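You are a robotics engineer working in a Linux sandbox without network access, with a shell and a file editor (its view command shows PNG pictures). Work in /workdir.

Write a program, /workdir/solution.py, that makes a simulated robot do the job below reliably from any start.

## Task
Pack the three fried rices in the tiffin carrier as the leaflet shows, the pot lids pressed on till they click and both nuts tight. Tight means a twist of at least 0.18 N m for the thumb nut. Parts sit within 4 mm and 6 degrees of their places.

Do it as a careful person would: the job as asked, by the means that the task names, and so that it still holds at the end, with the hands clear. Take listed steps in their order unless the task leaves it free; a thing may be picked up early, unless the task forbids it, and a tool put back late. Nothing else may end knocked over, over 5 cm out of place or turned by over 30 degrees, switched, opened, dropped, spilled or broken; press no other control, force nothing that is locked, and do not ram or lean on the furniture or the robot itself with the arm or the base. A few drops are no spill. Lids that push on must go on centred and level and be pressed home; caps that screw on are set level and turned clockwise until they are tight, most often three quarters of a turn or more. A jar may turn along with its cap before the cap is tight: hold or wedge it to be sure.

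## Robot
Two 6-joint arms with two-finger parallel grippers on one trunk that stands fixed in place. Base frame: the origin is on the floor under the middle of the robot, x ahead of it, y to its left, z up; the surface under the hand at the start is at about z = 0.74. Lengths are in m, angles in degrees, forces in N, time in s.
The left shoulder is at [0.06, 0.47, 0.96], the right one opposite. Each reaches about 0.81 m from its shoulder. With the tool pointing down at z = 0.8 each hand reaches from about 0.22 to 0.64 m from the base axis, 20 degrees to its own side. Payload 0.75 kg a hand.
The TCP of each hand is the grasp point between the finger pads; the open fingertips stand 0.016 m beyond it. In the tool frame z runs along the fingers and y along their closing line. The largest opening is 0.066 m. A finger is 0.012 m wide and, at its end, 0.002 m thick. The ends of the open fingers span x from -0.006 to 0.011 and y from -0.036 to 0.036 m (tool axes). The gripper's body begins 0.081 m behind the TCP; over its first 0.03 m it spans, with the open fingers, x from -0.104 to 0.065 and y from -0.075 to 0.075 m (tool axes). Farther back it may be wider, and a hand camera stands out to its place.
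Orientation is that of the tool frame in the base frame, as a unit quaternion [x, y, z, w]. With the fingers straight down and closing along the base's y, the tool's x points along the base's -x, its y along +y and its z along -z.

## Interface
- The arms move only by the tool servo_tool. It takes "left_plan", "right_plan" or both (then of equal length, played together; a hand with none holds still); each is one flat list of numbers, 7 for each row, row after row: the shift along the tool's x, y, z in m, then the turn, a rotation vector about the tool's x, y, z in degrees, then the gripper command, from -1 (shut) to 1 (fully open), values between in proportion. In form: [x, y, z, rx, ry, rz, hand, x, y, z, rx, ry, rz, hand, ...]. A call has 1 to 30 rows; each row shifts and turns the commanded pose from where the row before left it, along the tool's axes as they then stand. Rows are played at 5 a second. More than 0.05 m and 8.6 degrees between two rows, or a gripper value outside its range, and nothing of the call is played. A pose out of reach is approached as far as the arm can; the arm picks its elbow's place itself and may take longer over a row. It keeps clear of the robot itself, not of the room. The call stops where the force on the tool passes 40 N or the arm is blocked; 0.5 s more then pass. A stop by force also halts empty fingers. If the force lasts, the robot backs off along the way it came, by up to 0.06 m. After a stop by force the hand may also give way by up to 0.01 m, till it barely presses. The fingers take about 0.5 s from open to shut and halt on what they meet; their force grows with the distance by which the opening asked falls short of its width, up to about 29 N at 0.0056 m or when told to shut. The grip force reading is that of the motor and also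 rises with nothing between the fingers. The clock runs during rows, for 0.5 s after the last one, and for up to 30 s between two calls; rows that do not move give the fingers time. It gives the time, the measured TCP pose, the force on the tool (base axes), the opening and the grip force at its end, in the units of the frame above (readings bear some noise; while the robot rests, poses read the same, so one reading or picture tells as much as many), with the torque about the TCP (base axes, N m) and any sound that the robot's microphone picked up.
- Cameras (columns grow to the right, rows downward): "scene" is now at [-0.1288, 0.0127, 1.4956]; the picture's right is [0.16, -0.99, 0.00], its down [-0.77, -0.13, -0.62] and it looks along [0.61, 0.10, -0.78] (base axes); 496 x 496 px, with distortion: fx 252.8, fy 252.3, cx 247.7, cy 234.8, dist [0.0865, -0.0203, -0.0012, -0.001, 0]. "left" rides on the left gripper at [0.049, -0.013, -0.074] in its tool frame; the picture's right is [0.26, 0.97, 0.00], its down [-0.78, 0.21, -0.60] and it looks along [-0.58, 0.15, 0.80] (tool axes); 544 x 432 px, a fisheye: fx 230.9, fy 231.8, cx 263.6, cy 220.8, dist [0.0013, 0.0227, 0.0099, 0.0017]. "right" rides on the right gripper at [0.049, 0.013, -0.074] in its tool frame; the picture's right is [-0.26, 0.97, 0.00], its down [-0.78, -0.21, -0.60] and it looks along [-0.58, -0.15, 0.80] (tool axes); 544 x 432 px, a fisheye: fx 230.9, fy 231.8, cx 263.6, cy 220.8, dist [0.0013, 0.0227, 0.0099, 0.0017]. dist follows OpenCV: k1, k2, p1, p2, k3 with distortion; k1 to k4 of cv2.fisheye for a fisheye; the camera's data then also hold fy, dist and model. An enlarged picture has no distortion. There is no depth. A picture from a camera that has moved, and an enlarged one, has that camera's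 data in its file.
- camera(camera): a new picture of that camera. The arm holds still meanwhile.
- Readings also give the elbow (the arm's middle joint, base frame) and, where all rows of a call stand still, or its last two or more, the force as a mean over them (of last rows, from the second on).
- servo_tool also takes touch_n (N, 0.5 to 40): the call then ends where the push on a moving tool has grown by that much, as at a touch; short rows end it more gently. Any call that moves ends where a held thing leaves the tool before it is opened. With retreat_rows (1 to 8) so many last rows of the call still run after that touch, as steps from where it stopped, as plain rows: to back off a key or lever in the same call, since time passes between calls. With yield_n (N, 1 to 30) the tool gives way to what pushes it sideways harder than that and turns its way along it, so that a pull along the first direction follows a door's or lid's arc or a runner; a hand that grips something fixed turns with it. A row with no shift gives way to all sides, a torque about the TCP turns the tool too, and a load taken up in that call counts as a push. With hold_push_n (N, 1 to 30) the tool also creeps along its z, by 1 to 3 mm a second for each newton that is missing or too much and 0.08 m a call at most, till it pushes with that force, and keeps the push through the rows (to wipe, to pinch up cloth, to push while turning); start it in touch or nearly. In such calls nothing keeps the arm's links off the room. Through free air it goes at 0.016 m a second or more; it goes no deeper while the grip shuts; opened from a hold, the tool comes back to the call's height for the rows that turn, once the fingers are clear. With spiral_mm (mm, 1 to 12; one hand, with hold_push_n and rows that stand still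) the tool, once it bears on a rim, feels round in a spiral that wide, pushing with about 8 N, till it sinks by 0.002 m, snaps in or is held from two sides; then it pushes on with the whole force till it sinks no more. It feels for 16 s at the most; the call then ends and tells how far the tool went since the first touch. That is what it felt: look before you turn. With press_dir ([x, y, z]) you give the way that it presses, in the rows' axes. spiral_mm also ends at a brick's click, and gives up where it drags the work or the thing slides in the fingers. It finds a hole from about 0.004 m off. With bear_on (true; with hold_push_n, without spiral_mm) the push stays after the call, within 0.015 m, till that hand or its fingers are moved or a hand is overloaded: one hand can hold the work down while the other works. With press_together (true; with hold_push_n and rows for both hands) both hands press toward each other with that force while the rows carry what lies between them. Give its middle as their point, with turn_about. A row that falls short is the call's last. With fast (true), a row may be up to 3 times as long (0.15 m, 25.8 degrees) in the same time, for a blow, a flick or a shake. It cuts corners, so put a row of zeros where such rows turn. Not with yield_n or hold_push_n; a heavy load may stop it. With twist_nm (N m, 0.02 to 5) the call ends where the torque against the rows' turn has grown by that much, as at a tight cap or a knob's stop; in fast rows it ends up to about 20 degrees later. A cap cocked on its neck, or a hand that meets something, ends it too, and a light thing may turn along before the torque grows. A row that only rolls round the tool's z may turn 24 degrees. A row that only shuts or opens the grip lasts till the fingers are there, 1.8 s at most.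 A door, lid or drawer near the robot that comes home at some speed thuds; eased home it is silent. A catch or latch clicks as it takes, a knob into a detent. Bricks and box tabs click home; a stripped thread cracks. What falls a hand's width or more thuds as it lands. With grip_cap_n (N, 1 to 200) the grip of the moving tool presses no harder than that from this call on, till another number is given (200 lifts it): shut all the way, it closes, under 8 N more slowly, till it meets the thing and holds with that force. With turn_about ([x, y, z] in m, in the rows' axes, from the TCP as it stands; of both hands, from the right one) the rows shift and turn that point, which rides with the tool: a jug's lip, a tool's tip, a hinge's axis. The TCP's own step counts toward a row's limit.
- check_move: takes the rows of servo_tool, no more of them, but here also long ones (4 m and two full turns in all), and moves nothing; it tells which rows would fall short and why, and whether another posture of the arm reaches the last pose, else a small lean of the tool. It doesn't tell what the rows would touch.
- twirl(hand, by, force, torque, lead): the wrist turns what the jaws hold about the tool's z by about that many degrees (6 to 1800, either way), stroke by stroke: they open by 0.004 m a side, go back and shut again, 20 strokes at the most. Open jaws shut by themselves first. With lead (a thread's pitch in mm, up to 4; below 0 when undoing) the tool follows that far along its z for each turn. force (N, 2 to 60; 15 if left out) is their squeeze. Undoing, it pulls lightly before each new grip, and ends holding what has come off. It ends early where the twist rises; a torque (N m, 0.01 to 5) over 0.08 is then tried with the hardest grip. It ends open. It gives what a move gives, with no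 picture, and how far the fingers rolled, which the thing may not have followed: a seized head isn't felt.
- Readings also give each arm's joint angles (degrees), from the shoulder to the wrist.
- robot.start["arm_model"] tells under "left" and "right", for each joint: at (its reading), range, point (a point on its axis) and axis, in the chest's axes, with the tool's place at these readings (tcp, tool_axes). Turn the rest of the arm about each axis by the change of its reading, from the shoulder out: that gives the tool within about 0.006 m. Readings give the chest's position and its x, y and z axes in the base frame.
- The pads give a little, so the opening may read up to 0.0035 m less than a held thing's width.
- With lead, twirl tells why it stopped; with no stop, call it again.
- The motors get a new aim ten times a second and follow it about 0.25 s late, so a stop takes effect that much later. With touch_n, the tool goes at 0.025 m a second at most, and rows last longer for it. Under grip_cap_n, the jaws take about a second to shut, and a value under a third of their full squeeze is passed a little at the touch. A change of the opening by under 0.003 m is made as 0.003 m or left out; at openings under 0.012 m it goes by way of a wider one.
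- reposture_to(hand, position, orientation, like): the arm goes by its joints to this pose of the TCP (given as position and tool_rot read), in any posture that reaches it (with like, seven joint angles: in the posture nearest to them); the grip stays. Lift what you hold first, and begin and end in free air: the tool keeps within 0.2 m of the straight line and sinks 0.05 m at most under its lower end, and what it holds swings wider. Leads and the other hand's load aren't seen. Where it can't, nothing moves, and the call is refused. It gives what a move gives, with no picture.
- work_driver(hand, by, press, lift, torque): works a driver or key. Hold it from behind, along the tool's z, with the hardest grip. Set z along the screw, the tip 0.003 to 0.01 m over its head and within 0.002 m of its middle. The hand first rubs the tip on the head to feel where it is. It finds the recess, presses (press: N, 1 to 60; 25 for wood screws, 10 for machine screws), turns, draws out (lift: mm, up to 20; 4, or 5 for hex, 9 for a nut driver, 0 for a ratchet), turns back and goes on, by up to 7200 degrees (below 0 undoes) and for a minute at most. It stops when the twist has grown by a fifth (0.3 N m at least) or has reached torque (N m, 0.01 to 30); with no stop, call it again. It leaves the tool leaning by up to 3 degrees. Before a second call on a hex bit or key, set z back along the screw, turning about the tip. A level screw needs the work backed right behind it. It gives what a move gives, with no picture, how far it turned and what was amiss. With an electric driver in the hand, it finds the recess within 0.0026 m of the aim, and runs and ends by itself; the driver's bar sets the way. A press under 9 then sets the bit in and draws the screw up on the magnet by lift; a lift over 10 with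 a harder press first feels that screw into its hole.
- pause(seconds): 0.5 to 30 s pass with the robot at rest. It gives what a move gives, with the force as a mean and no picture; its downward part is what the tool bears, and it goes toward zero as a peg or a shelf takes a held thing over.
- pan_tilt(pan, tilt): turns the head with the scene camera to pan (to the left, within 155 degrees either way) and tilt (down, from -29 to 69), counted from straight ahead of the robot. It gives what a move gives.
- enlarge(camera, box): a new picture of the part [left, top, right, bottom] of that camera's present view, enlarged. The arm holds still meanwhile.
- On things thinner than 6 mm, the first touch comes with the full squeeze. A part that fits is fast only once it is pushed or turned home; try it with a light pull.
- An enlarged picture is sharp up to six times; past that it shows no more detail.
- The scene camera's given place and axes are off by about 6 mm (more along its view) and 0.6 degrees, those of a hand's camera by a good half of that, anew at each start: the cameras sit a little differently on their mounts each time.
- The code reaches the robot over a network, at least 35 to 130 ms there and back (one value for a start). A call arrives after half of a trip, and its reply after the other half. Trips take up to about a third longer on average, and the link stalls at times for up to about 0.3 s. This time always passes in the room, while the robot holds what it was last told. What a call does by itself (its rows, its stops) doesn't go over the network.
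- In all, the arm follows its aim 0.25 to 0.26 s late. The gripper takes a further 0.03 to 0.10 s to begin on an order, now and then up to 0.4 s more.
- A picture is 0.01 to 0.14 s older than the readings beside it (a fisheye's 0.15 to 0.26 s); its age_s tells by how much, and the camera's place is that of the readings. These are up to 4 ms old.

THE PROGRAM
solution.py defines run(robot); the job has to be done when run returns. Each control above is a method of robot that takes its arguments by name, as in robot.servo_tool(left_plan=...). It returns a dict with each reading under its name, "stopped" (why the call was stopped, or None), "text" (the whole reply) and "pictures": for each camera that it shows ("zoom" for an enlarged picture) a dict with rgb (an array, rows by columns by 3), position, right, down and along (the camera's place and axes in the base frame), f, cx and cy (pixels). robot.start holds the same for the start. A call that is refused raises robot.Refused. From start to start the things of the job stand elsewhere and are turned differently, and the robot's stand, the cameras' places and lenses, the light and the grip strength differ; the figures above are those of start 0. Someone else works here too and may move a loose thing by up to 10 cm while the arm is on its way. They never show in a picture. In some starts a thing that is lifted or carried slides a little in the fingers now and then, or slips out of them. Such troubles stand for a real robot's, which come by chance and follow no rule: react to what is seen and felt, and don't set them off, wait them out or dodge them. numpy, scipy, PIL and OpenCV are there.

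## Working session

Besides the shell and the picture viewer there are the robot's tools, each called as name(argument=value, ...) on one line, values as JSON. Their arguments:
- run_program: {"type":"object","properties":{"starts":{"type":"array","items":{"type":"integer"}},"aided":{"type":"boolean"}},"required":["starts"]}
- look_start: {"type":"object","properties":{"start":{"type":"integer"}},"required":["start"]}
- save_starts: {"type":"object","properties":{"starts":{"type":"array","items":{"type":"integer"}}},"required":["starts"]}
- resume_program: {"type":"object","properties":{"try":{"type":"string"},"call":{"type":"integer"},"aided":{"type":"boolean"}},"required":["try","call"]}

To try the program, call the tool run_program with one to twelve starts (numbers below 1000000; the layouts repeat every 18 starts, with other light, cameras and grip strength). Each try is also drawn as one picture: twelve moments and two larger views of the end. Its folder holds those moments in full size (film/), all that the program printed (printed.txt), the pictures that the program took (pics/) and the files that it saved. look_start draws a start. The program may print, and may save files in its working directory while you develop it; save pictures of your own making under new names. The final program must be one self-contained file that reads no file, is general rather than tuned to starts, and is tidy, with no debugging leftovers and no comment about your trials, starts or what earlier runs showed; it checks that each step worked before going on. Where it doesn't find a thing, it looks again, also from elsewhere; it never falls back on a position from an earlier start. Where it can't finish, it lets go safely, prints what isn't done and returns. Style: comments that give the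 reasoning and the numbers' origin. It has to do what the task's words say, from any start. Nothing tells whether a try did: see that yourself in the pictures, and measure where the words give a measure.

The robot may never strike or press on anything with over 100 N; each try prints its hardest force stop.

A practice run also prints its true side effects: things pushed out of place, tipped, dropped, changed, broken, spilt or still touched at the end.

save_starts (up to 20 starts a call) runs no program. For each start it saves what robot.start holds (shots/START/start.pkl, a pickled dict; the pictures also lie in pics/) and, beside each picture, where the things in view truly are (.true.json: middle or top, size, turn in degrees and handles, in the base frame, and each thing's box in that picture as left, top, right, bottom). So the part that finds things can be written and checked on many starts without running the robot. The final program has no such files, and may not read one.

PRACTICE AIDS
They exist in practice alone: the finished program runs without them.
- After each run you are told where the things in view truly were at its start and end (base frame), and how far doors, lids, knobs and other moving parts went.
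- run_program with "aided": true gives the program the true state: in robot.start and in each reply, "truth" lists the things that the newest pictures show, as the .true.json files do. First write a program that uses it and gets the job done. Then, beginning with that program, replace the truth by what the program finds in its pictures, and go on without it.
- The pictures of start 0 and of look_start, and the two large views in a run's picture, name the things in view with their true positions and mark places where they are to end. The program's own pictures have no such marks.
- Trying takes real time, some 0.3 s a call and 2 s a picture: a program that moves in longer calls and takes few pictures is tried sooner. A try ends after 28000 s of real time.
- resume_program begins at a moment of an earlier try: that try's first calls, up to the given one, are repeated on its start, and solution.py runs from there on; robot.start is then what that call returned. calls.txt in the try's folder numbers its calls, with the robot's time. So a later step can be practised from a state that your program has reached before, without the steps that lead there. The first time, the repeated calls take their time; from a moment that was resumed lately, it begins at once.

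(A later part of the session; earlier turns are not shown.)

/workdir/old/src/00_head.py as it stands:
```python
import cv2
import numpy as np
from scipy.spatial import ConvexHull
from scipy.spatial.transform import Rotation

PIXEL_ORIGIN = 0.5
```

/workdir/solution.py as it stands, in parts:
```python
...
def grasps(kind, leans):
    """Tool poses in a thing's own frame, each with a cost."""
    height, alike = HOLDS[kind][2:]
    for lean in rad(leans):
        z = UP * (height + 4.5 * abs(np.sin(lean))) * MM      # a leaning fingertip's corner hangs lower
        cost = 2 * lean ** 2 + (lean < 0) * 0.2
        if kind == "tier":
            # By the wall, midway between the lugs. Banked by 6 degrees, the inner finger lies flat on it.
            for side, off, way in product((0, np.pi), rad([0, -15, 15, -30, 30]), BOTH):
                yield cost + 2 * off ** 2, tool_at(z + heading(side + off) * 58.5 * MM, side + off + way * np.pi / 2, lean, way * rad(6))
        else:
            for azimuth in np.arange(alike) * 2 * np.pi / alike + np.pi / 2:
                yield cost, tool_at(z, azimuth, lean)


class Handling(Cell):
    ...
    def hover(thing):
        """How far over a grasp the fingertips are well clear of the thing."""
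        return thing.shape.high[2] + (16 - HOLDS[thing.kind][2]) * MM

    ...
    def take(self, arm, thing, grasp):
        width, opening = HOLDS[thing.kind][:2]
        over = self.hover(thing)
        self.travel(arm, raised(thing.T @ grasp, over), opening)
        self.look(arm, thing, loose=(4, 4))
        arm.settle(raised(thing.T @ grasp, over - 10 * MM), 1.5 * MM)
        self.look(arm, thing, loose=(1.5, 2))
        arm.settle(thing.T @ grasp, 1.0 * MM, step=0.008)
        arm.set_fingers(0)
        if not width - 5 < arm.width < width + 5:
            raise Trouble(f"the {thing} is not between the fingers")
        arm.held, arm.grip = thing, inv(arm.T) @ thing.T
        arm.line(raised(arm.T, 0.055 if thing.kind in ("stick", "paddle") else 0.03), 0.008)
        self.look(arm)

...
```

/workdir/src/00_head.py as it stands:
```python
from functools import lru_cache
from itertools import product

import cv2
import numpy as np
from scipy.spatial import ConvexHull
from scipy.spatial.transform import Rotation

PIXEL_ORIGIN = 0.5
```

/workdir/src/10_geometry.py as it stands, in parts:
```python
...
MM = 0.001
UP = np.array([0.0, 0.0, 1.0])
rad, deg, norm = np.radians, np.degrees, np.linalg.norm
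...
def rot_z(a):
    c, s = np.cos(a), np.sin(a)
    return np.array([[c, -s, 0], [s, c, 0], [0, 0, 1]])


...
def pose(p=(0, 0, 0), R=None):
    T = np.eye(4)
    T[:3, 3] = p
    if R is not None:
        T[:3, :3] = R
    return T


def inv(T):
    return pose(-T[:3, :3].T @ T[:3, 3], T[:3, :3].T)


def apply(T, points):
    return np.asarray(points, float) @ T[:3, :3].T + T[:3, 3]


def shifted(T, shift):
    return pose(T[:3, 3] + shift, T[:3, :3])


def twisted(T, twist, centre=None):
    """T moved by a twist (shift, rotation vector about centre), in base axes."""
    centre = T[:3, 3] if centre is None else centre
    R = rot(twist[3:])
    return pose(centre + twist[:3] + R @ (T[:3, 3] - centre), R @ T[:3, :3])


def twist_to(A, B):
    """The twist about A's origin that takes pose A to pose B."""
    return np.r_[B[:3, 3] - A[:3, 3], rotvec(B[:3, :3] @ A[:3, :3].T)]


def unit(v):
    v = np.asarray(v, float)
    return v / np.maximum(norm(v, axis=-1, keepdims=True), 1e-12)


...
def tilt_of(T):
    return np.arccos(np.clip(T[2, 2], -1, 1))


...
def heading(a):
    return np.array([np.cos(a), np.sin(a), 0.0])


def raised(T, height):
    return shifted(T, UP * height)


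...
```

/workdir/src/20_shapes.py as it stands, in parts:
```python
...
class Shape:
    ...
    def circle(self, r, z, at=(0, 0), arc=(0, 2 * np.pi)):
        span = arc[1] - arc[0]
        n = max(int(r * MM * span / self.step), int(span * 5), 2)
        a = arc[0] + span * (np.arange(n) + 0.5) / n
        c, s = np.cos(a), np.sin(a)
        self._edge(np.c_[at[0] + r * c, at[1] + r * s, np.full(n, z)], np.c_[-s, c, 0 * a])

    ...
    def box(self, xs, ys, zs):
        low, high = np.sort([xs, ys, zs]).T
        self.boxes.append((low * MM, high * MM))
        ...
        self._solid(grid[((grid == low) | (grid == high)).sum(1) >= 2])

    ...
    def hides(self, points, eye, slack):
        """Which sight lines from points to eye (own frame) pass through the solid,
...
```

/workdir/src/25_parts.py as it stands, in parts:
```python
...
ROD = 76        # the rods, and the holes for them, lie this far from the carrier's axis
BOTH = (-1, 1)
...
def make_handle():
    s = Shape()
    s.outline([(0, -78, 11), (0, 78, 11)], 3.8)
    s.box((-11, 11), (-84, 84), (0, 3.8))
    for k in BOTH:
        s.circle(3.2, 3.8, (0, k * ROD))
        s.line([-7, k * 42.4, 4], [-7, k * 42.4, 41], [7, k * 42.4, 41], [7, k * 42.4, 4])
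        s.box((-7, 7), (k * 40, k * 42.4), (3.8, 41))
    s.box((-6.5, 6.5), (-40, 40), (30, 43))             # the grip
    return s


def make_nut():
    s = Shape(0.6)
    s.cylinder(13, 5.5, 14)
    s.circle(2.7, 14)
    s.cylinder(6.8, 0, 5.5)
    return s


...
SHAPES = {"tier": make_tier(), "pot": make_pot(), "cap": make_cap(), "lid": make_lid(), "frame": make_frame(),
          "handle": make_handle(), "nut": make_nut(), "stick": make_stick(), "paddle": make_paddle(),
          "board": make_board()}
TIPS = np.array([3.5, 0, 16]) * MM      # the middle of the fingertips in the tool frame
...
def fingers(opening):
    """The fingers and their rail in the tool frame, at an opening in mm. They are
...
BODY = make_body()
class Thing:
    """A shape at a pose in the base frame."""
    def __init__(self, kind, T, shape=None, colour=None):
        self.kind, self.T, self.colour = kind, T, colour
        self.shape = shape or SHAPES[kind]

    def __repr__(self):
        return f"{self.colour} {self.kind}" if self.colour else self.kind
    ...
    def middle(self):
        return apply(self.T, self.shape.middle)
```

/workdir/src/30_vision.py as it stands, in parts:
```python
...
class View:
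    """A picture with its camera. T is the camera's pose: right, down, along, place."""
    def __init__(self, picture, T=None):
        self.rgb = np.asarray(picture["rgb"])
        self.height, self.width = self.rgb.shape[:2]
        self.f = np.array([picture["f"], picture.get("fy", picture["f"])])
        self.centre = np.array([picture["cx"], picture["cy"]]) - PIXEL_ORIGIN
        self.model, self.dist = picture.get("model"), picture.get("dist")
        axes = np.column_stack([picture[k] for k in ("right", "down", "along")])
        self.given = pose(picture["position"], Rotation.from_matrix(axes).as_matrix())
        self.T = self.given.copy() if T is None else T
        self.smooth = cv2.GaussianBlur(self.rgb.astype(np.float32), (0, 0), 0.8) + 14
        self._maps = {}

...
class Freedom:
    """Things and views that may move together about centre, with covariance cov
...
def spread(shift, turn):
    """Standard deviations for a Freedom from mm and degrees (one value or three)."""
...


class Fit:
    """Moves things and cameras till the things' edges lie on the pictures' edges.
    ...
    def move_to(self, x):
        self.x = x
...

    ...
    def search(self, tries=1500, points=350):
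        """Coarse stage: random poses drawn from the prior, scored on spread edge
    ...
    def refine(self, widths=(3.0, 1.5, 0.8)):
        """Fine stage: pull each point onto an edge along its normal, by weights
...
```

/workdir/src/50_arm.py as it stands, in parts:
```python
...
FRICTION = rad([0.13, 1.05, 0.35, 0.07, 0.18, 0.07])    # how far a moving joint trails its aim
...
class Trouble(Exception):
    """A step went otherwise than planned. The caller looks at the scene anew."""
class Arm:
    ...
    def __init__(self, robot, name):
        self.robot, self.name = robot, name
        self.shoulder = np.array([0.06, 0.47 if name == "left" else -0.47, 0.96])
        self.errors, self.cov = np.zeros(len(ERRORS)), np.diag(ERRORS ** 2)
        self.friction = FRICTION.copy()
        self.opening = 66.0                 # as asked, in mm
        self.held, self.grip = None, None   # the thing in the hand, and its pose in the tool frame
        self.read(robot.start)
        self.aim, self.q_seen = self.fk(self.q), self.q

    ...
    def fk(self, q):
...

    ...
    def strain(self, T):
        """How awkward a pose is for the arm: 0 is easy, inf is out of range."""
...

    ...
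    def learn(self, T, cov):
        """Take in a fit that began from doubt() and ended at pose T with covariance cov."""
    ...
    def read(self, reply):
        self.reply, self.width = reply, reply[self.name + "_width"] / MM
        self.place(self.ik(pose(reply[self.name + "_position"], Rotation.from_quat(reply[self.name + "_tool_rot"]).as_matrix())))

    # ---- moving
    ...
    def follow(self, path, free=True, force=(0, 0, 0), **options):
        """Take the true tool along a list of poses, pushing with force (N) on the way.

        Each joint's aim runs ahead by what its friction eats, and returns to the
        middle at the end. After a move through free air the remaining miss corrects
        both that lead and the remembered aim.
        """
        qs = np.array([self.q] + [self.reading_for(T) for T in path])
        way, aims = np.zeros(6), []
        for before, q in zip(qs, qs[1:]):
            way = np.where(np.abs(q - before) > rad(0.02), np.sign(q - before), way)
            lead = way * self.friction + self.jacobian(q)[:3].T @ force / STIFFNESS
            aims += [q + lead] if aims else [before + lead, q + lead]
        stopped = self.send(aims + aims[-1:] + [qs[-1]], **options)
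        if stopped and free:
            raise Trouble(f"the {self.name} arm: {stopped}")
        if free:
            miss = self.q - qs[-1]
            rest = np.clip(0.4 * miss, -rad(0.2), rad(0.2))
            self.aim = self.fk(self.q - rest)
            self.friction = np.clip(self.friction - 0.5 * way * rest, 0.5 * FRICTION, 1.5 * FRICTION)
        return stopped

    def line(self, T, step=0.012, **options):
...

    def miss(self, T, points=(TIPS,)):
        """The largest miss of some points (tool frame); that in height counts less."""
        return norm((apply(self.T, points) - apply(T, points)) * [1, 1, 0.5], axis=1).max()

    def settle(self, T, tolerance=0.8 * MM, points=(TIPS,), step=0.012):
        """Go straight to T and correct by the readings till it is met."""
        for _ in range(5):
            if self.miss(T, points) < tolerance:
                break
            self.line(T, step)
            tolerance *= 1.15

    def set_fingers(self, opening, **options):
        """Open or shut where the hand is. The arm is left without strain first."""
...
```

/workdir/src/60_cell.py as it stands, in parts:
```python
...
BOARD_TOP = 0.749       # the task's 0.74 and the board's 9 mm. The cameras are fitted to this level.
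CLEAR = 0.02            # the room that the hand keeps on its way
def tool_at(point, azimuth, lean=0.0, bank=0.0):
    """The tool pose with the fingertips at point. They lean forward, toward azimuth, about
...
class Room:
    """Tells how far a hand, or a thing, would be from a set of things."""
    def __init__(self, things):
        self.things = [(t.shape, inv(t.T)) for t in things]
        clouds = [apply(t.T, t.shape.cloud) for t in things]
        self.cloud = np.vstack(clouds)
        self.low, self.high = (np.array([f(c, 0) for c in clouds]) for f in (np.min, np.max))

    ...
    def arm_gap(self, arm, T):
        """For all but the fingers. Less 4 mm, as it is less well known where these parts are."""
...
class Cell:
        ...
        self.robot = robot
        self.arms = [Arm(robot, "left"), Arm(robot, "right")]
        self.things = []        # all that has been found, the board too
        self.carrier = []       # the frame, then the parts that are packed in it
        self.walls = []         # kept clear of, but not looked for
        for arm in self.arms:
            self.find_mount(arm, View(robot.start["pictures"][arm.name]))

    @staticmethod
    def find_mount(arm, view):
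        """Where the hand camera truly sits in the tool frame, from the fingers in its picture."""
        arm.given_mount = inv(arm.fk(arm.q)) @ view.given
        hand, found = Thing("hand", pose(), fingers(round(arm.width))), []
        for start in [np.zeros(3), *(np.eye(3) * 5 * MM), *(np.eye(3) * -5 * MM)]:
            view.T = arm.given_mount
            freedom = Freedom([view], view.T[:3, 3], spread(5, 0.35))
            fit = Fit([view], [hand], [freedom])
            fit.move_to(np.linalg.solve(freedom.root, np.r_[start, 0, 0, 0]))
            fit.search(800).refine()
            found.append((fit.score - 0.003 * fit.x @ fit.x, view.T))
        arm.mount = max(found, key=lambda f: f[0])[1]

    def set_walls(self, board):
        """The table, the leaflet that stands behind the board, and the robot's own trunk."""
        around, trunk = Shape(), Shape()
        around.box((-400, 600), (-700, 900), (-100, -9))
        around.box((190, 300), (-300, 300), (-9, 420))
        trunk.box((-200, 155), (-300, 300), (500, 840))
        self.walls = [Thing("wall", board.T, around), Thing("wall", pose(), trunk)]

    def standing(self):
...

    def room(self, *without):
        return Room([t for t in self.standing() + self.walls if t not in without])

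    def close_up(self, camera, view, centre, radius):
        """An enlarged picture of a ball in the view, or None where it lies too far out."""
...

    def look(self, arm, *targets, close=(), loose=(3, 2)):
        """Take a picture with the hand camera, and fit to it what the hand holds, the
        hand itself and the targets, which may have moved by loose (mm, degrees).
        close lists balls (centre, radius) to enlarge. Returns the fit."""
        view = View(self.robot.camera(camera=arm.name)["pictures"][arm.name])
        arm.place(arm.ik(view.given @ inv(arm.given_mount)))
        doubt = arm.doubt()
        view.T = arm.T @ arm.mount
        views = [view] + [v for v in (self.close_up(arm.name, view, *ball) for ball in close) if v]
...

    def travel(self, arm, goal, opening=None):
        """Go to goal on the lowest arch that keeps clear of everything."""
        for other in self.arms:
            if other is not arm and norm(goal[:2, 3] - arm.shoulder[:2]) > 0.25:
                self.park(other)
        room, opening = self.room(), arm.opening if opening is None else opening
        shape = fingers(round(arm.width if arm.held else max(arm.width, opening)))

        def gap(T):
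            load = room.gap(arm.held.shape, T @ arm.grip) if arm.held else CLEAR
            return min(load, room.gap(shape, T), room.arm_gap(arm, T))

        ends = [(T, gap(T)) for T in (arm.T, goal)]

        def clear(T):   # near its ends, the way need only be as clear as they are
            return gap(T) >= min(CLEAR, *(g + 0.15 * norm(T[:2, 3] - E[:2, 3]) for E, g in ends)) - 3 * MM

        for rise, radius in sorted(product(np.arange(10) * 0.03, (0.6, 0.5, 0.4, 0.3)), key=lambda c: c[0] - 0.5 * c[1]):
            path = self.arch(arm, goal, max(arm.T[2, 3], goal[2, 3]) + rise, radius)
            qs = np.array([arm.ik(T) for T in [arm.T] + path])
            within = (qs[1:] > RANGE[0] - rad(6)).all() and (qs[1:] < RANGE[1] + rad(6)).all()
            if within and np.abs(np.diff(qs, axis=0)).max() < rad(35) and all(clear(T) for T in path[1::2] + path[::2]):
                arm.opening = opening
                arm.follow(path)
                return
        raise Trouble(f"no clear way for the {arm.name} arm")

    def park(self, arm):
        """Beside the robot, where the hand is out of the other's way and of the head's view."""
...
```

```bash
cd /workdir; python - <<'E'
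import re
def sub(f,a,b):
    s=open(f).read();assert a in s,(f,a);open(f,'w').write(s.replace(a,b))
sub('src/25_parts.py','s.box((-6.5, 6.5), (-40, 40), (30, 43))             # the grip','s.box((-7.5, 7.5), (-40, 40), (29.5, 44.5))         # the grip')
sub('src/25_parts.py','s.circle(2.7, 14)','s.circle(3.1, 14)')
sub('src/25_parts.py','''        self.shape = shape or SHAPES[kind]
''','''        self.shape = shape or SHAPES[kind]
        self.level = True       # known to stand flat, so that only its place and turn are in doubt
''')
sub('src/25_parts.py','''        return apply(self.T, self.shape.middle)''','''        return apply(self.T, self.shape.middle)

    @property
    def cloud(self):
        return apply(self.T, self.shape.cloud)''')
sub('src/00_head.py','from functools','from collections import namedtuple\nfrom functools')
sub('src/50_arm.py','''        self.held, self.grip = None, None   # the thing in the hand, and its pose in the tool frame
''','''        self.held = None                    # the thing in the hand
        self.grip = self.anchor = None      # its pose in the tool frame: as last seen, and as taken
        self.snaps = 0                      # how many snaps were heard during this arm's moves
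''')
sub('src/50_arm.py','''        self.reply, self.width = reply, reply[self.name + "_width"] / MM
''','''        self.reply, self.width = reply, reply[self.name + "_width"] / MM
        self.snaps += any(sound in str(reply.get("heard")) for sound in ("snap", "click"))
''')
sub('src/50_arm.py','''            rest = np.clip(0.4 * miss, -rad(0.2), rad(0.2))
            self.aim = self.fk(self.q - rest)
            self.friction = np.clip(self.friction - 0.5 * way * rest, 0.5 * FRICTION, 1.5 * FRICTION)''','''            chance = np.clip(miss, -rad(0.35), rad(0.35))       # so much may be mere stick and slip
            self.aim = self.fk(self.q - 0.65 * chance)
            self.friction = np.clip(self.friction - 0.4 * way * chance * FRICTION / FRICTION.max(), 0.6 * FRICTION, 1.4 * FRICTION)''')
sub('src/50_arm.py','[1, 1, 0.5]','[1, 1, 0.3]')
sub('src/50_arm.py','''    def settle(self, T, tolerance=0.8 * MM, points=(TIPS,), step=0.012):
        """Go straight to T and correct by the readings till it is met."""
        for _ in range(5):''','''    def settle(self, T, tolerance=0.9 * MM, points=(TIPS,), step=0.012):
        """Go straight to T and correct by the readings till it is met."""
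        for _ in range(4):''')
s=open('src/60_cell.py').read()
a=s.index('    def look(');b=s.index('    @staticmethod\n    def arch')
s=s[:a]+'''    def look(self, arm, *targets, close=(), loose=(3, 2), helper=None):
        """Take a picture with the hand camera, and fit to it what the hand holds, the
        hand itself and the targets, which may have moved by loose (mm, degrees).
        close lists balls (centre, radius) to enlarge. With a helper, that arm's camera
        looks too, and takes the enlarged pictures. Returns the fit."""
        arms, held = [arm, helper] if helper else [arm], [arm.held] if arm.held else []
        hands, wide, views, moving = [], [], [], []
        for a in arms:
            doubt = a.doubt()
            own = [View(self.robot.camera(camera=a.name)["pictures"][a.name], a.T @ a.mount)]
            own += [v for v in (self.close_up(a.name, own[0], *ball) for ball in close if a is arms[-1]) if v]
            hands.append(Thing("hand", a.T, fingers(max(0, round(a.width)))))
            moving.append(Freedom(hands[-1:] + own + held * (a is arm), a.T[:3, 3], doubt))
            wide, views = wide + own[:1], views + own
        everything = self.standing() + held + hands
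        groups = [[t] for t in self.standing() if t not in self.carrier and t.kind != "board"] + [self.carrier]
        sought = [g for g in groups if set(g) & set(targets)]

        def in_hand(scale):
            """The pads keep a thing centred and square to them, but it can swing about the closing line."""
            axes, swing = np.kron(np.eye(2), hands[0].T[:3, :3]), 1.5 if arm.held.kind in ("pot", "cap", "nut") else 3
            sizes = scale * spread((1.5, 0.5, 1.5), (1.5, swing, 2))
            return Freedom(held, apply(hands[0].T, TIPS), axes @ np.diag(sizes ** 2) @ axes.T)

        def on_board(group, shift, turn):
            rise, tilt = (0.5, 0.1) if group[0].level else (shift, 1.5 * turn)
            return Freedom(group, group[0].p, spread((shift, shift, rise), (tilt, tilt, turn)))

        def fit_held(grip, scale):
            arm.held.T = hands[0].T @ grip
            fit = Fit(views, held, [in_hand(scale)], everything).search(1000).refine()
            return fit, inv(hands[0].T) @ arm.held.T

        stages = [Fit([v], self.standing(), [m], everything).search().refine((3.0, 1.5)) for v, m in zip(wide, moving)]
        if held:
            # Starting from the pose in which it was taken keeps small errors from adding up.
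            # Only where another pose fits clearly better has the thing slid in the fingers.
            usual, slid = fit_held(arm.anchor, 1), fit_held(arm.grip, 3)
            if slid[0].score > usual[0].score + 0.07:
                arm.anchor = slid[1]
                usual = fit_held(arm.anchor, 1)
            arm.held.T = hands[0].T @ usual[1]
            stages.append(usual[0])
        for group in sought:
            Fit(views, group, [on_board(group, *loose)], everything).search(1000).refine((3.0, 1.5))
        # At last all of it together, so that the errors of the map do not bend the hand's pose.
        x, mapped = np.concatenate([s.x for s in stages]), {t: t.T for g in groups if g not in sought for t in g}
        for stage in stages[:len(arms)]:
            stage.move_to(0 * stage.x)
        if held:
            arm.held.T = hands[0].T @ arm.anchor
            stages[-1].freedoms[0].centre = apply(hands[0].T, TIPS)
        fit = Fit(views, self.standing() + held, [s.freedoms[0] for s in stages]
                  + [on_board(g, *(loose if g in sought else (0.8, 0.5))) for g in groups], hands)
        fit.move_to(np.r_[x, np.zeros(len(fit.x) - len(x))])
        fit.refine((1.5, 1.0, 0.7))
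        for thing, T in mapped.items():
            thing.T = T
        if held:
            arm.grip = inv(hands[0].T) @ arm.held.T
        for a, hand, freedom in zip(arms, hands, moving):
            a.learn(hand.T, freedom.cov)
        return fit

'''+s[b:]
s=s.replace('''        arm.given_mount = inv(arm.fk(arm.q)) @ view.given
        hand,''','''        given = inv(arm.fk(arm.q)) @ view.T
        hand,''').replace('view.T = arm.given_mount','view.T = given')
s=s.replace('''    def room(self, *without):
        return Room([t for t in self.standing() + self.walls if t not in without])
''','''    def room(self, *without, beside=None):
        """All that stands, but for some things, and the hand of the arm beside with its load."""
        things = [t for t in self.standing() + self.walls if t not in without]
        if beside:
            things += [Thing("hand", beside.T, shape) for shape in (BODY, fingers(round(beside.width)))]
            things += [beside.held] if beside.held else []
        return Room(things)
''')
s=s.replace('''    def travel(self, arm, goal, opening=None):
        """Go to goal on the lowest arch that keeps clear of everything."""
        for other in self.arms:
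            if other is not arm and norm(goal[:2, 3] - arm.shoulder[:2]) > 0.25:
                self.park(other)
        room, opening = self.room(), arm.opening if opening is None else opening
''','''    def other(self, arm):
        return self.arms[arm is self.arms[0]]

    def travel(self, arm, goal, opening=None):
        """Go to goal on the lowest arch that keeps clear of everything.
        The other arm makes way first, unless it is at work."""
        if not self.other(arm).held and norm(goal[:2, 3] - arm.shoulder[:2]) > 0.25:
            self.park(self.other(arm))
        room, opening = self.room(beside=self.other(arm)), arm.opening if opening is None else opening
''')
s=s.replace("clouds = [apply(t.T, t.shape.cloud) for t in things]","clouds = [t.cloud for t in things]")
s=s.replace("around.box((190, 300), (-300, 300), (-9, 420))","around.box((190, 300), (-270, 270), (-9, 350))")
open('src/60_cell.py','w').write(s)
sub('src/30_vision.py','''        self.given = pose(picture["position"], Rotation.from_matrix(axes).as_matrix())
        self.T = self.given.copy() if T is None else T''','''        self.T = pose(picture["position"], Rotation.from_matrix(axes).as_matrix()) if T is None else T''')
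E
cat > src/70_handling.py <<'E'
# ---------------------------------------------------------------- taking and putting
# For each kind, in mm: its width between the fingers, how far they open to take it and the
# heights of the fingertips on it. Then how many turned poses of it are alike.
Hold = namedtuple("Hold", "width opening heights alike")
ROUND = 24
HOLDS = {"tier": Hold(3, 22, [31], 2), "pot": Hold(36, 52, [24], ROUND), "cap": Hold(41, 56, [2], ROUND),
         "lid": Hold(20.6, 40, [16], ROUND), "handle": Hold(16.5, 36, [29], 2), "nut": Hold(26, 42, [6], ROUND),
         "stick": Hold(6.5, 24, [115, 140, 162], ROUND), "paddle": Hold(4, 24, [95, 122], 2),
         "frame": Hold(4, 16, [4.5], 1)}
CUTLERY = ("stick", "paddle")
LEANS = (0, 10, -10, 20, -20, 28, -28, 35, -35)
STEEP = (45, -45, 55, -55)      # for tall things, and to stand up what lies on its side
Plan = namedtuple("Plan", "cost arm grasp turn")


def grasps(kind, leans):
    """Tool poses in a thing's own frame, each with a cost."""
    hold = HOLDS[kind]
    for lean, height in product(rad(leans), hold.heights):
        z = UP * (height + 4.5 * abs(np.sin(lean))) * MM      # a leaning fingertip's corner hangs lower
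        cost = 2 * lean ** 2 + (lean < 0) * 0.2
        if kind in ("tier", "frame"):
            # A tier by its wall, about midway between the lugs; the frame by the front of its ring.
            sides, widest = ((0, np.pi), 30) if kind == "tier" else ((np.pi,), 60)
            for side, off, way in product(sides, rad(np.arange(-widest, widest + 1, 15)), BOTH):
                tool = tool_at(z + heading(side + off) * 58.5 * MM, side + off + way * np.pi / 2, lean)
                yield cost + 2 * off ** 2 * (kind == "tier"), tool
        else:
            for azimuth in np.arange(hold.alike) * 2 * np.pi / hold.alike + np.pi / 2:
                yield cost, tool_at(z, azimuth, lean)


def hover(thing, start, grasp):
    """How far over a grasp the fingertips are well clear of the thing."""
    if thing.kind in CUTLERY:
        return 0.055            # enough to lift it out of the 45 mm high rack
    top = apply(start, thing.shape.cloud)[:, 2].max() if thing.kind != "frame" else start[2, 3] + 15 * MM
    return top + 16 * MM - apply(start @ grasp, TIPS)[2]


class Handling(Cell):
    @staticmethod
    def awkward(arm, T, rise, opening=0, room=None):
        """The cost of working at tool pose T and up to rise over it."""
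        poses = [raised(T, h) for h in np.linspace(0, rise, 2 + int(rise / 0.05))]
        cost = max(arm.strain(P) for P in poses)
        if room and cost < np.inf:
            tips = min(room.gap(fingers(opening), P) for P in poses)
            rest = min(room.arm_gap(arm, P) for P in poses)
            cost += np.inf if min(tips, rest) < 2 * MM else 2 * (1 - min(2 * tips, rest) / CLEAR) ** 2
        return cost

    def plan(self, thing, start, goal, approach, choices=None):
        """The best Plan to bring a thing from start to goal, coming down by approach, or None.
        Its turn is that of the thing about its own axis at the goal."""
        hold = HOLDS[thing.kind]
        if choices is None:
            choices = grasps(thing.kind, LEANS + STEEP * (thing.kind in CUTLERY or tilt_of(start) > rad(35)))
        floor = [t for t in self.things if t.kind == "board"] + self.walls[:1]
        near, low, known = self.room(thing, *floor), Room(floor), {}

        def cost_at(arm, T, rise, opening, careful=False):
            key = (arm.name, round(rise, 4), opening, careful, (T.round(5) + 0.0).tobytes())
            if key not in known:
                known[key] = self.awkward(arm, T, rise, opening, careful and near)
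                if careful and (low.gap(fingers(opening), T) < -MM or low.arm_gap(arm, T) < 4 * MM):
                    known[key] = np.inf
            return known[key]

        options, turns = [], [pose(R=rot_z(a)) for a in np.arange(hold.alike) * 2 * np.pi / hold.alike]
        for (cost, grasp), arm in product(choices, self.arms):
            pick = (arm, start @ grasp, hover(thing, start, grasp), hold.opening)
            cost += 12 * pick[1][2, 1] ** 2     # fingers that close aslant would shove the thing
            first = cost + cost_at(*pick) if cost < 5 else np.inf
            for turn in turns if first < np.inf else ():
                put = (arm, goal @ turn @ grasp, approach, round(hold.width) + 9)
                options.append((first + cost_at(*put), cost, pick, put, grasp, turn))
        best = Plan(np.inf, None, None, None)
        for least, cost, pick, put, grasp, turn in sorted(options, key=lambda o: o[0]):
            if least >= best.cost:
                break
            cost += cost_at(*pick, True)
            if cost < best.cost and cost + cost_at(*put, True) < best.cost:
                best = Plan(cost + cost_at(*put, True), pick[0], grasp, turn)
        return best if best.arm else None

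    def grab(self, arm, thing, grasp):
        """Shut the fingers on a thing, where it proves to be."""
        hold, over = HOLDS[thing.kind], hover(thing, thing.T, grasp)
        close = [(thing.middle, 0.035)] if thing.kind == "nut" else []
        self.travel(arm, raised(thing.T @ grasp, over), hold.opening)
        self.confirm(thing, self.look(arm, thing, close=close, loose=(4, 4)))
        arm.settle(raised(thing.T @ grasp, over - 8 * MM), 2 * MM)
        self.confirm(thing, self.look(arm, thing, close=close, loose=(1.5, 2)))
        arm.settle(raised(thing.T @ grasp, over - 8 * MM), 1.5 * MM)
        arm.settle(thing.T @ grasp, 1.2 * MM, step=0.01)
        arm.set_fingers(0)
        if abs(arm.width - hold.width) > min(5, hold.width - 1):
            raise Trouble(f"the {thing} is not between the fingers")

    def confirm(self, thing, fit):
        if fit.support.get(thing, 0) < 0.35:
            raise Trouble(f"the {thing} is not seen where it was")

    def take(self, arm, thing, grasp):
        self.grab(arm, thing, grasp)
        # As the fingers shut, they bring the place they pinch into their middle.
        grip = inv(arm.T) @ thing.T
        arm.held, arm.grip = thing, shifted(grip, [0, -apply(grip @ grasp, TIPS)[1], 0])
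        arm.anchor = arm.grip
        arm.line(raised(arm.T, 0.055 if thing.kind in CUTLERY else 0.03), 0.01)
        self.look(arm)

    def let_go(self, arm):
        thing, arm.held = arm.held, None
        arm.aim = arm.fk(arm.q)
        arm.set_fingers(max(HOLDS[thing.kind].width + 9, 15))
        arm.line(raised(arm.T, hover(thing, thing.T, inv(arm.grip))))

    def put_down(self, arm, goal):
        """Set what the hand holds on the board."""
        thing = arm.held
        self.travel(arm, raised(goal, 0.025) @ inv(arm.grip))
        self.look(arm)
        arm.settle(raised(goal, 0.012) @ inv(arm.grip), 2 * MM)
        arm.line(raised(goal, -0.004) @ inv(arm.grip), 0.005, free=False)
        thing.T, thing.level = goal, True
        self.let_go(arm)
        self.confirm(thing, self.look(arm, thing))

    # ---- room on the board
    def clearance(self, *things):
        """A function that tells, seen from above, how far points are from the outlines
        of things (or of clouds of points) and from the board's edge."""
        cell, back = 2 * MM, inv(self.board.T)

        def cells(points):
            return np.rint((apply(back, points)[..., :2] + 0.5) / cell).astype(np.int32).clip(0, 499)

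        free = np.zeros((500, 500), np.uint8)
        cv2.rectangle(free, *cells(apply(self.board.T, [[-0.178, -0.418, 0], [0.178, 0.418, 0]])), 1, -1)
        rack = self.board.cloud[self.board.shape.cloud[:, 2] > 0]
        for cloud in [rack] + [getattr(t, "cloud", t) for t in things]:
            cv2.fillConvexPoly(free, cv2.convexHull(cells(cloud)), 0)
        distance = cv2.distanceTransform(free, cv2.DIST_L2, 5) * cell
        return lambda points: distance[tuple(np.moveaxis(cells(points), -1, 0)[::-1])]

    def spots(self, thing, price, keep_free=()):
        """Free places on the board for a thing, the best first, and no two of them alike."""
        clearance = self.clearance(*(t for t in self.standing() if t is not thing and t is not self.board), *keep_free)
        places = apply(self.board.T, [[x, y, 0] for x in np.arange(-15, 16) * 0.01 for y in np.arange(-39, 40) * 0.01])
        found = []
        for yaw in [0] if HOLDS[thing.kind].alike == ROUND else rad(np.arange(0, 180, 30)):
            outline = np.vstack([thing.shape.cloud, [0, 0, 0]]) @ rot_z(yaw).T
            gaps = clearance(places[:, None] + outline).min(1)
            found += [(price(p) + 2 * (1 - min(gap / 0.035, 1)) ** 2, pose(p, rot_z(yaw)))
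                      for p, gap in zip(places, gaps) if gap > 5 * MM]
        given = []
        for _, T in sorted(found, key=lambda f: f[0]):
            if all(norm(twist_to(T, U) * [1, 1, 1, 0, 0, 0.05]) > 0.025 for U in given):
                given.append(T)
                yield T

    def stretch(self, *points):
        """A quick guess at the cost of working at all these points with one arm."""
        return min(sum(max(norm(p[:2] - arm.shoulder[:2]) / 0.1 - 5.3, 0) ** 2 for p in points) for arm in self.arms)

    def set_aside(self, thing, onward, then=None, keep_free=()):
        """Put a thing flat on a free spot, from where it can later go on to the point onward.
        then gives the Plan for that from a spot, where it can be made already."""
        def price(p):
            return self.stretch(thing.p, p) + self.stretch(p, onward) + norm(p - thing.p)

        found = []
        for _, spot in zip(range(16), self.spots(thing, price, keep_free)):
            first = self.plan(thing, thing.T, spot, 0.025)
            second = first and (then(spot) if then else Plan(self.stretch(spot[:3, 3], onward), *first[1:]))
            if second:
                found.append((first.cost + second.cost, first, spot))
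                if min(f[0] for f in found) < 1.5 * len(found):
                    break
        if not found:
            raise Trouble(f"no spot to set the {thing} down")
        _, plan, spot = min(found, key=lambda f: f[0])
        self.take(plan.arm, thing, plan.grasp)
        self.put_down(plan.arm, spot @ plan.turn)
E
cat > src/80_job.py <<'E'
# ---------------------------------------------------------------- the job
def at(x, y, z):
    return pose(np.array([x, y, z]) * MM)


class Job(Handling):
    @property
    def frame(self):
        return self.carrier[0]

    def loose(self, kind=None, colour=None):
        return [t for t in self.things if t not in self.carrier and t is not self.board
                and kind in (None, t.kind) and colour in (None, t.colour)]

    # ---- bringing the frame within reach of both hands
    def in_the_way(self, goal):
        """What the frame would touch on its straight way to goal, and the ground that it covers."""
        swept = np.vstack([self.frame.cloud, apply(goal, self.frame.shape.cloud)])
        clearance = self.clearance(swept, edge=False)
        return [t for t in self.loose() if clearance(t.cloud).min() < (9 if t.kind == "lid" else 13) * MM], swept

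    def nut_strain(self, T):
        """How hard it is for each hand to stand upright over the rod on its side."""
        return sum(self.awkward(arm, tool_at(apply(T, [0, side * ROD * MM, 0.18]), -side * np.pi / 2), 0.03)
                   for arm, side in zip(self.arms, (1, -1)))

    def bring_frame_near(self):
        frame = self.frame
        nearest = self.board.p[0] - 0.1       # there the frame still stands wholly on the board
        goals = [at(x, y, BOARD_TOP / MM) for x in range(390, 445, 10) for y in range(-20, 45, 10) if x * MM > nearest]
        goal = min(goals, key=lambda T: self.nut_strain(T) + 8 * norm(T[:2, 3] - [0.39, 0])
                   + sum(1.5 if t.kind == "lid" else 0.5 for t in self.in_the_way(T)[0]))
        things, swept = self.in_the_way(goal)
        for thing in sorted(things, key=lambda t: ["handle", "lid", t.kind].index(t.kind)):
            self.set_aside(thing, goal[:3, 3], keep_free=[swept], margin=12 * MM)
        self.drag(goal)

    def drag(self, goal):
        """Pinch the frame's ring and pull it over the board. The ring is taken where
        the pull passes through the frame's middle of weight, so that it does not swing round."""
        frame = self.frame
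        way, weight = unit(goal[:3, 3] - frame.p), np.array([0.015, 0, 0])
        own = Room([Thing("frame", pose())])
        choices = [(cost + 4 * (1 - way @ frame.T[:3, :3] @ unit((apply(G, TIPS) - weight) * [1, 1, 0])) * 4, G)
                   for cost, G in grasps("frame", LEANS)
                   if min(own.gap(BODY, raised(G, h)) for h in (0, 0.03)) > 9 * MM and own.gap(fingers(16), raised(G, 0.012)) > 6 * MM]
        plan = self.plan(frame, frame.T, goal, 0.03, choices)
        if not plan:
            raise Trouble("the frame cannot be reached")
        arm = plan.arm
        self.grab(arm, frame, plan.grasp)
        for _ in range(8):
            rest = twist_to(frame.T, goal)
            if norm(rest[:2]) < 4 * MM and abs(rest[5]) < rad(4):
                break
            before, share = arm.T, min(1, 0.045 / norm(rest[:2]))
            target = twisted(arm.T, rest * [share, share, 0, 0, 0, 0.7], frame.p)
            target[:3, 2:] = twisted(goal @ plan.grasp, np.zeros(6))[:3, 2:] * 0 + target[:3, 2:]
            target[2, 3] = (frame.T @ plan.grasp)[2, 3]
            arm.line(target, 0.006, free=False, force=2.5 * unit(rest[:3] * [1, 1, 0]))
            frame.T = shifted(frame.T, (apply(arm.T, TIPS) - apply(before, TIPS)) * [1, 1, 0])
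            self.confirm(frame, self.look(arm, frame, loose=(6, 5)))
            if arm.width < 2:
                raise Trouble("the frame slipped out of the fingers")
        arm.aim = arm.fk(arm.q)
        arm.set_fingers(HOLDS["frame"].opening)
        arm.line(raised(arm.T, 0.03))
        self.look(arm, frame)
        if self.nut_strain(frame.T) == np.inf:
            raise Trouble("the frame is not within reach")

    # ---- fitting a part
    def fetch(self, thing, seat, approach, choices=None):
        """Bring a thing over its seat (in the frame's axes), by way of the board if no single
        grasp will do. Returns the arm, and the seat turned as suits that arm."""
        def plan_from(start):
            return self.plan(thing, start, self.frame.T @ seat, approach, choices)

        askew = tilt_of(thing.T) > rad(6) and thing.kind not in CUTLERY + ("tier",)
        plan = None if askew else plan_from(thing.T)
        if not plan and thing.kind not in CUTLERY:
            self.set_aside(thing, apply(self.frame.T, seat[:3, 3]), plan_from)
            plan = plan_from(thing.T)
        if not plan:
            raise Trouble(f"no way to bring the {thing} to its place")
        self.take(plan.arm, thing, plan.grasp)
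        seat = seat @ plan.turn
        self.travel(plan.arm, raised(self.frame.T @ seat, approach) @ inv(plan.arm.grip))
        return plan.arm, seat

    def insert(self, arm, seat, gates, points=((0, 0, 0),), base=None, **seeing):
        """Lower what the hand holds toward its seat in base, past gates: the heights (mm) over
        the seat at which its points could catch on something. Each pass is checked in a picture."""
        thing, base, points = arm.held, base or self.frame, np.array(points) * MM
        tried = []

        def tool(height, aside=np.zeros(3)):
            return shifted(base.T @ seat, UP * height * MM + aside) @ inv(arm.grip)

        def height():
            return (apply(inv(base.T @ seat) @ thing.T, points) - points)[:, 2].max() / MM

        for _ in range(16):
            self.look(arm, base, loose=(2, 1.5), **seeing)
            ahead = [g for g in gates if height() > g - 2.5]
            if not ahead:
                return
            gate, held_points = max(ahead), apply(arm.grip, points)
            if tried.count(gate) == 5:
                break
            if height() < gate + 2.5:
                arm.aim = arm.fk(arm.q)
                arm.line(raised(arm.T, 9 * MM), 0.005)
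                continue
            far = arm.miss(tool(gate + 7), held_points) > 4 * MM
            arm.settle(tool(gate + 7), 0.9 * MM, held_points)
            if far:
                continue
            tried.append(gate)
            depth = min(7, gate + 2)
            arm.line(tool(gate - depth), 0.004, free=False)
            if height() > gate - 3 and thing.kind != "tier":
                # It rests on the rim. Bearing lightly, it is led round till it finds the hole.
                turns = np.linspace(0, 4 * np.pi, 17)[1:]
                spiral = [tool(gate - depth, (0.8 + 0.14 * a) * MM * heading(a)) for a in turns]
                arm.follow(spiral + [tool(gate - depth)], free=False)
        raise Trouble(f"the {thing} does not go in")

    def lower(self, arm, seat, base=None, beyond=4 * MM):
        """Go the rest of the way, till the seat bears the thing."""
        base = base or self.frame
        goal = base.T @ seat @ inv(arm.grip)
        if arm.T[2, 3] > goal[2, 3] + 0.02:
            arm.line(raised(goal, 0.01), 0.01, free=False)
        arm.line(raised(goal, -beyond), 0.005, free=False)

    def check_seated(self, arm, thing, seat, base=None, **seeing):
        """Measure a part that was let go: it must be well within the 4 mm and 6 degrees allowed."""
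        base, thing.level = base or self.frame, False
        self.confirm(thing, self.look(arm, thing, loose=(2, 2), **seeing))
        off = inv(base.T @ seat) @ thing.T
        if norm(off[:3, 3]) > 3.5 * MM or tilt_of(off) > rad(5):
            raise Trouble(f"the {thing} does not sit in its place")
        thing.T, thing.level = base.T @ seat, True
        if thing.kind == "pot":     # it has some play in its well
            thing.T = thing.T @ pose(off[:3, 3] * [1, 1, 0])

    def pack(self, thing, z, gates, points=((0, 0, 0),), approach=None):
        arm, seat = self.fetch(thing, at(0, 0, z), (approach or gates[0] + 14) * MM)
        self.insert(arm, seat, gates, points)
        self.lower(arm, seat)
        self.let_go(arm)
        self.check_seated(arm, thing, seat)
        self.carrier.append(thing)

    def pack_tier(self, colour, z):
        # Its lugs, 40 mm up, have to pass the rods' tips and then their shoulders.
        self.pack(self.loose("tier", colour)[0], z, [188 - 40 - z, 171 - 40 - z], [(0, k * ROD, 40) for k in BOTH])

    def pack_pot(self, colour, z):
        self.pack(self.loose("pot", colour)[0], z + 6, [22], approach=50)

    def pack_lid(self):
        self.pack(self.loose("lid")[0], 140.5, [5.5], approach=20)

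    def pack_handle(self):
        self.pack(self.loose("handle")[0], 171, [17], [(0, k * ROD, 0) for k in BOTH])

    def pack_cap(self):
        pot = self.carrier[-1]
        seat = inv(self.frame.T) @ pot.T @ at(0, 0, 28.2)
        cap = min(self.loose("cap"), key=lambda t: norm(t.p[:2] - pot.p[:2]) + 0.1 * tilt_of(t.T))
        arm, seat = self.fetch(cap, seat, 24 * MM)
        self.insert(arm, seat, [6.5])
        self.lower(arm, seat, beyond=0)
        snaps, R = arm.snaps, arm.T[:3, :3]
        self.let_go(arm)
        arm.set_fingers(0)
        self.check_seated(arm, cap, raised(seat, MM))
        # The shut fingertips press on its middle, harder each time, till it is heard to snap.
        top = apply(cap.T, [0, 0, cap.shape.high[2] + 4.5 * MM * norm(R[:2, 2])])
        press = pose(top - R @ TIPS, R)
        arm.settle(raised(press, 6 * MM), 1.2 * MM)
        for force in (6, 12, 18, 24):
            if arm.snaps > snaps or arm.line(raised(press, -4 * MM), 0.004, free=False, force=-force * UP):
                break
        arm.line(raised(press, 0.025))
        self.check_seated(arm, cap, seat)
        if arm.snaps == snaps:
            raise Trouble("the pot lid did not click")
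        self.carrier.append(cap)

    def watch(self, arm, point):
        """Bring the camera of this arm to where it sees a point from close by, from its own side."""
        room, options = self.room(beside=self.other(arm)), []
        for bearing, distance, azimuth, lean in product(rad([70, 90, 110]), (0.14, 0.17, 0.2), rad(np.arange(-150, 0, 15)), rad([35, 45, 55])):
            eye = point + distance * unit(heading(bearing) + UP)
            R = tool_at(eye, azimuth, lean)[:3, :3]
            T = pose(eye - R @ arm.mount[:3, 3], R)
            sight = apply(inv(T), point)
            off_axis = np.arccos(unit(sight - arm.mount[:3, 3]) @ arm.mount[:3, 2])
            if off_axis < rad(38) and not fingers(66).hides(np.array([sight]), arm.mount[:3, 3], -6 * MM)[0]:
                options.append((self.awkward(arm, T, 0.03, 66, room) + 10 * distance + abs(bearing - np.pi / 2), T))
        cost, T = min(options, key=lambda o: o[0])
        if cost == np.inf:
            raise Trouble("no place from which to watch the holder")
        self.travel(arm, T, 66)

    def stow(self, kind, y):
        thing = min(self.loose(kind), key=lambda t: -t.p[1])
        seat, gate = at(82, y, 4), 66
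        for short in (0, 15, 30):
            if self.plan(thing, thing.T, self.frame.T @ raised(seat, short * MM), (gate + 18 - short) * MM):
                break
        arm, stop = self.fetch(thing, raised(seat, short * MM), (gate + 18 - short) * MM)
        seat, hole, helper = raised(stop, -short * MM), apply(self.frame.T, [0.082, y * MM, 0.07]), self.other(arm)
        self.watch(helper, hole)
        self.insert(arm, seat, [gate], close=[(hole + UP * 0.01, 0.035)], helper=helper)
        self.lower(arm, stop, beyond=0)
        self.let_go(arm)
        thing.T = self.frame.T @ seat
        self.check_seated(arm, thing, seat, helper=helper)
        self.carrier.append(thing)
E
python - <<'E'
def sub(f,a,b):
    s=open(f).read();assert a in s,(f,a);open(f,'w').write(s.replace(a,b))
sub('/workdir/src/80_job.py','''            target[:3, 2:] = twisted(goal @ plan.grasp, np.zeros(6))[:3, 2:] * 0 + target[:3, 2:]
''','')
f='/workdir/src/70_handling.py'
sub(f,'''    def clearance(self, *things):
        """A function that tells, seen from above, how far points are from the outlines
        of things (or of clouds of points) and from the board's edge."""''','''    def clearance(self, clouds, on_board=False):
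        """A function that tells, seen from above, how far points are from the outlines
        of some clouds of points, and with on_board also from the rack and the board's edge."""''')
sub(f,'''        free = np.zeros((500, 500), np.uint8)
        cv2.rectangle(free, *cells(apply(self.board.T, [[-0.178, -0.418, 0], [0.178, 0.418, 0]])), 1, -1)
        rack = self.board.cloud[self.board.shape.cloud[:, 2] > 0]
        for cloud in [rack] + [getattr(t, "cloud", t) for t in things]:
''','''        free = np.full((500, 500), not on_board, np.uint8)
        if on_board:
            cv2.rectangle(free, *cells(apply(self.board.T, [[-0.174, -0.414, 0], [0.174, 0.414, 0]])), 1, -1)
            clouds = clouds + [self.board.cloud[self.board.shape.cloud[:, 2] > 0]]
        for cloud in clouds:
''')
sub(f,'''    def spots(self, thing, price, keep_free=()):
        """Free places on the board for a thing, the best first, and no two of them alike."""
        clearance = self.clearance(*(t for t in self.standing() if t is not thing and t is not self.board), *keep_free)
''','''    def spots(self, thing, price, keep_free):
        """Free places on the board for a thing, the best first, and no two of them alike."""
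        clearance = self.clearance([t.cloud for t in self.standing() if t not in (thing, self.board)] + keep_free, True)
''')
sub(f,'then=None, keep_free=()):','then=None, keep_free=()):')
sub(f,'self.spots(thing, price, keep_free))','self.spots(thing, price, list(keep_free)))')
f='/workdir/src/80_job.py'
sub(f,'self.clearance(swept, edge=False)','self.clearance([swept])')
sub(f,'keep_free=[swept], margin=12 * MM)','keep_free=[np.vstack([swept + 6 * MM * heading(a) for a in range(6)])])')
sub('/workdir/src/60_cell.py','''    def set_walls(self, board):
        """The table, the leaflet that stands behind the board, and the robot's own trunk."""
''','''    def set_walls(self, board):
        """The table, the leaflet that stands behind the board, and the robot's own trunk."""
        self.board = board
''')
E
```

```text
(no output)
```

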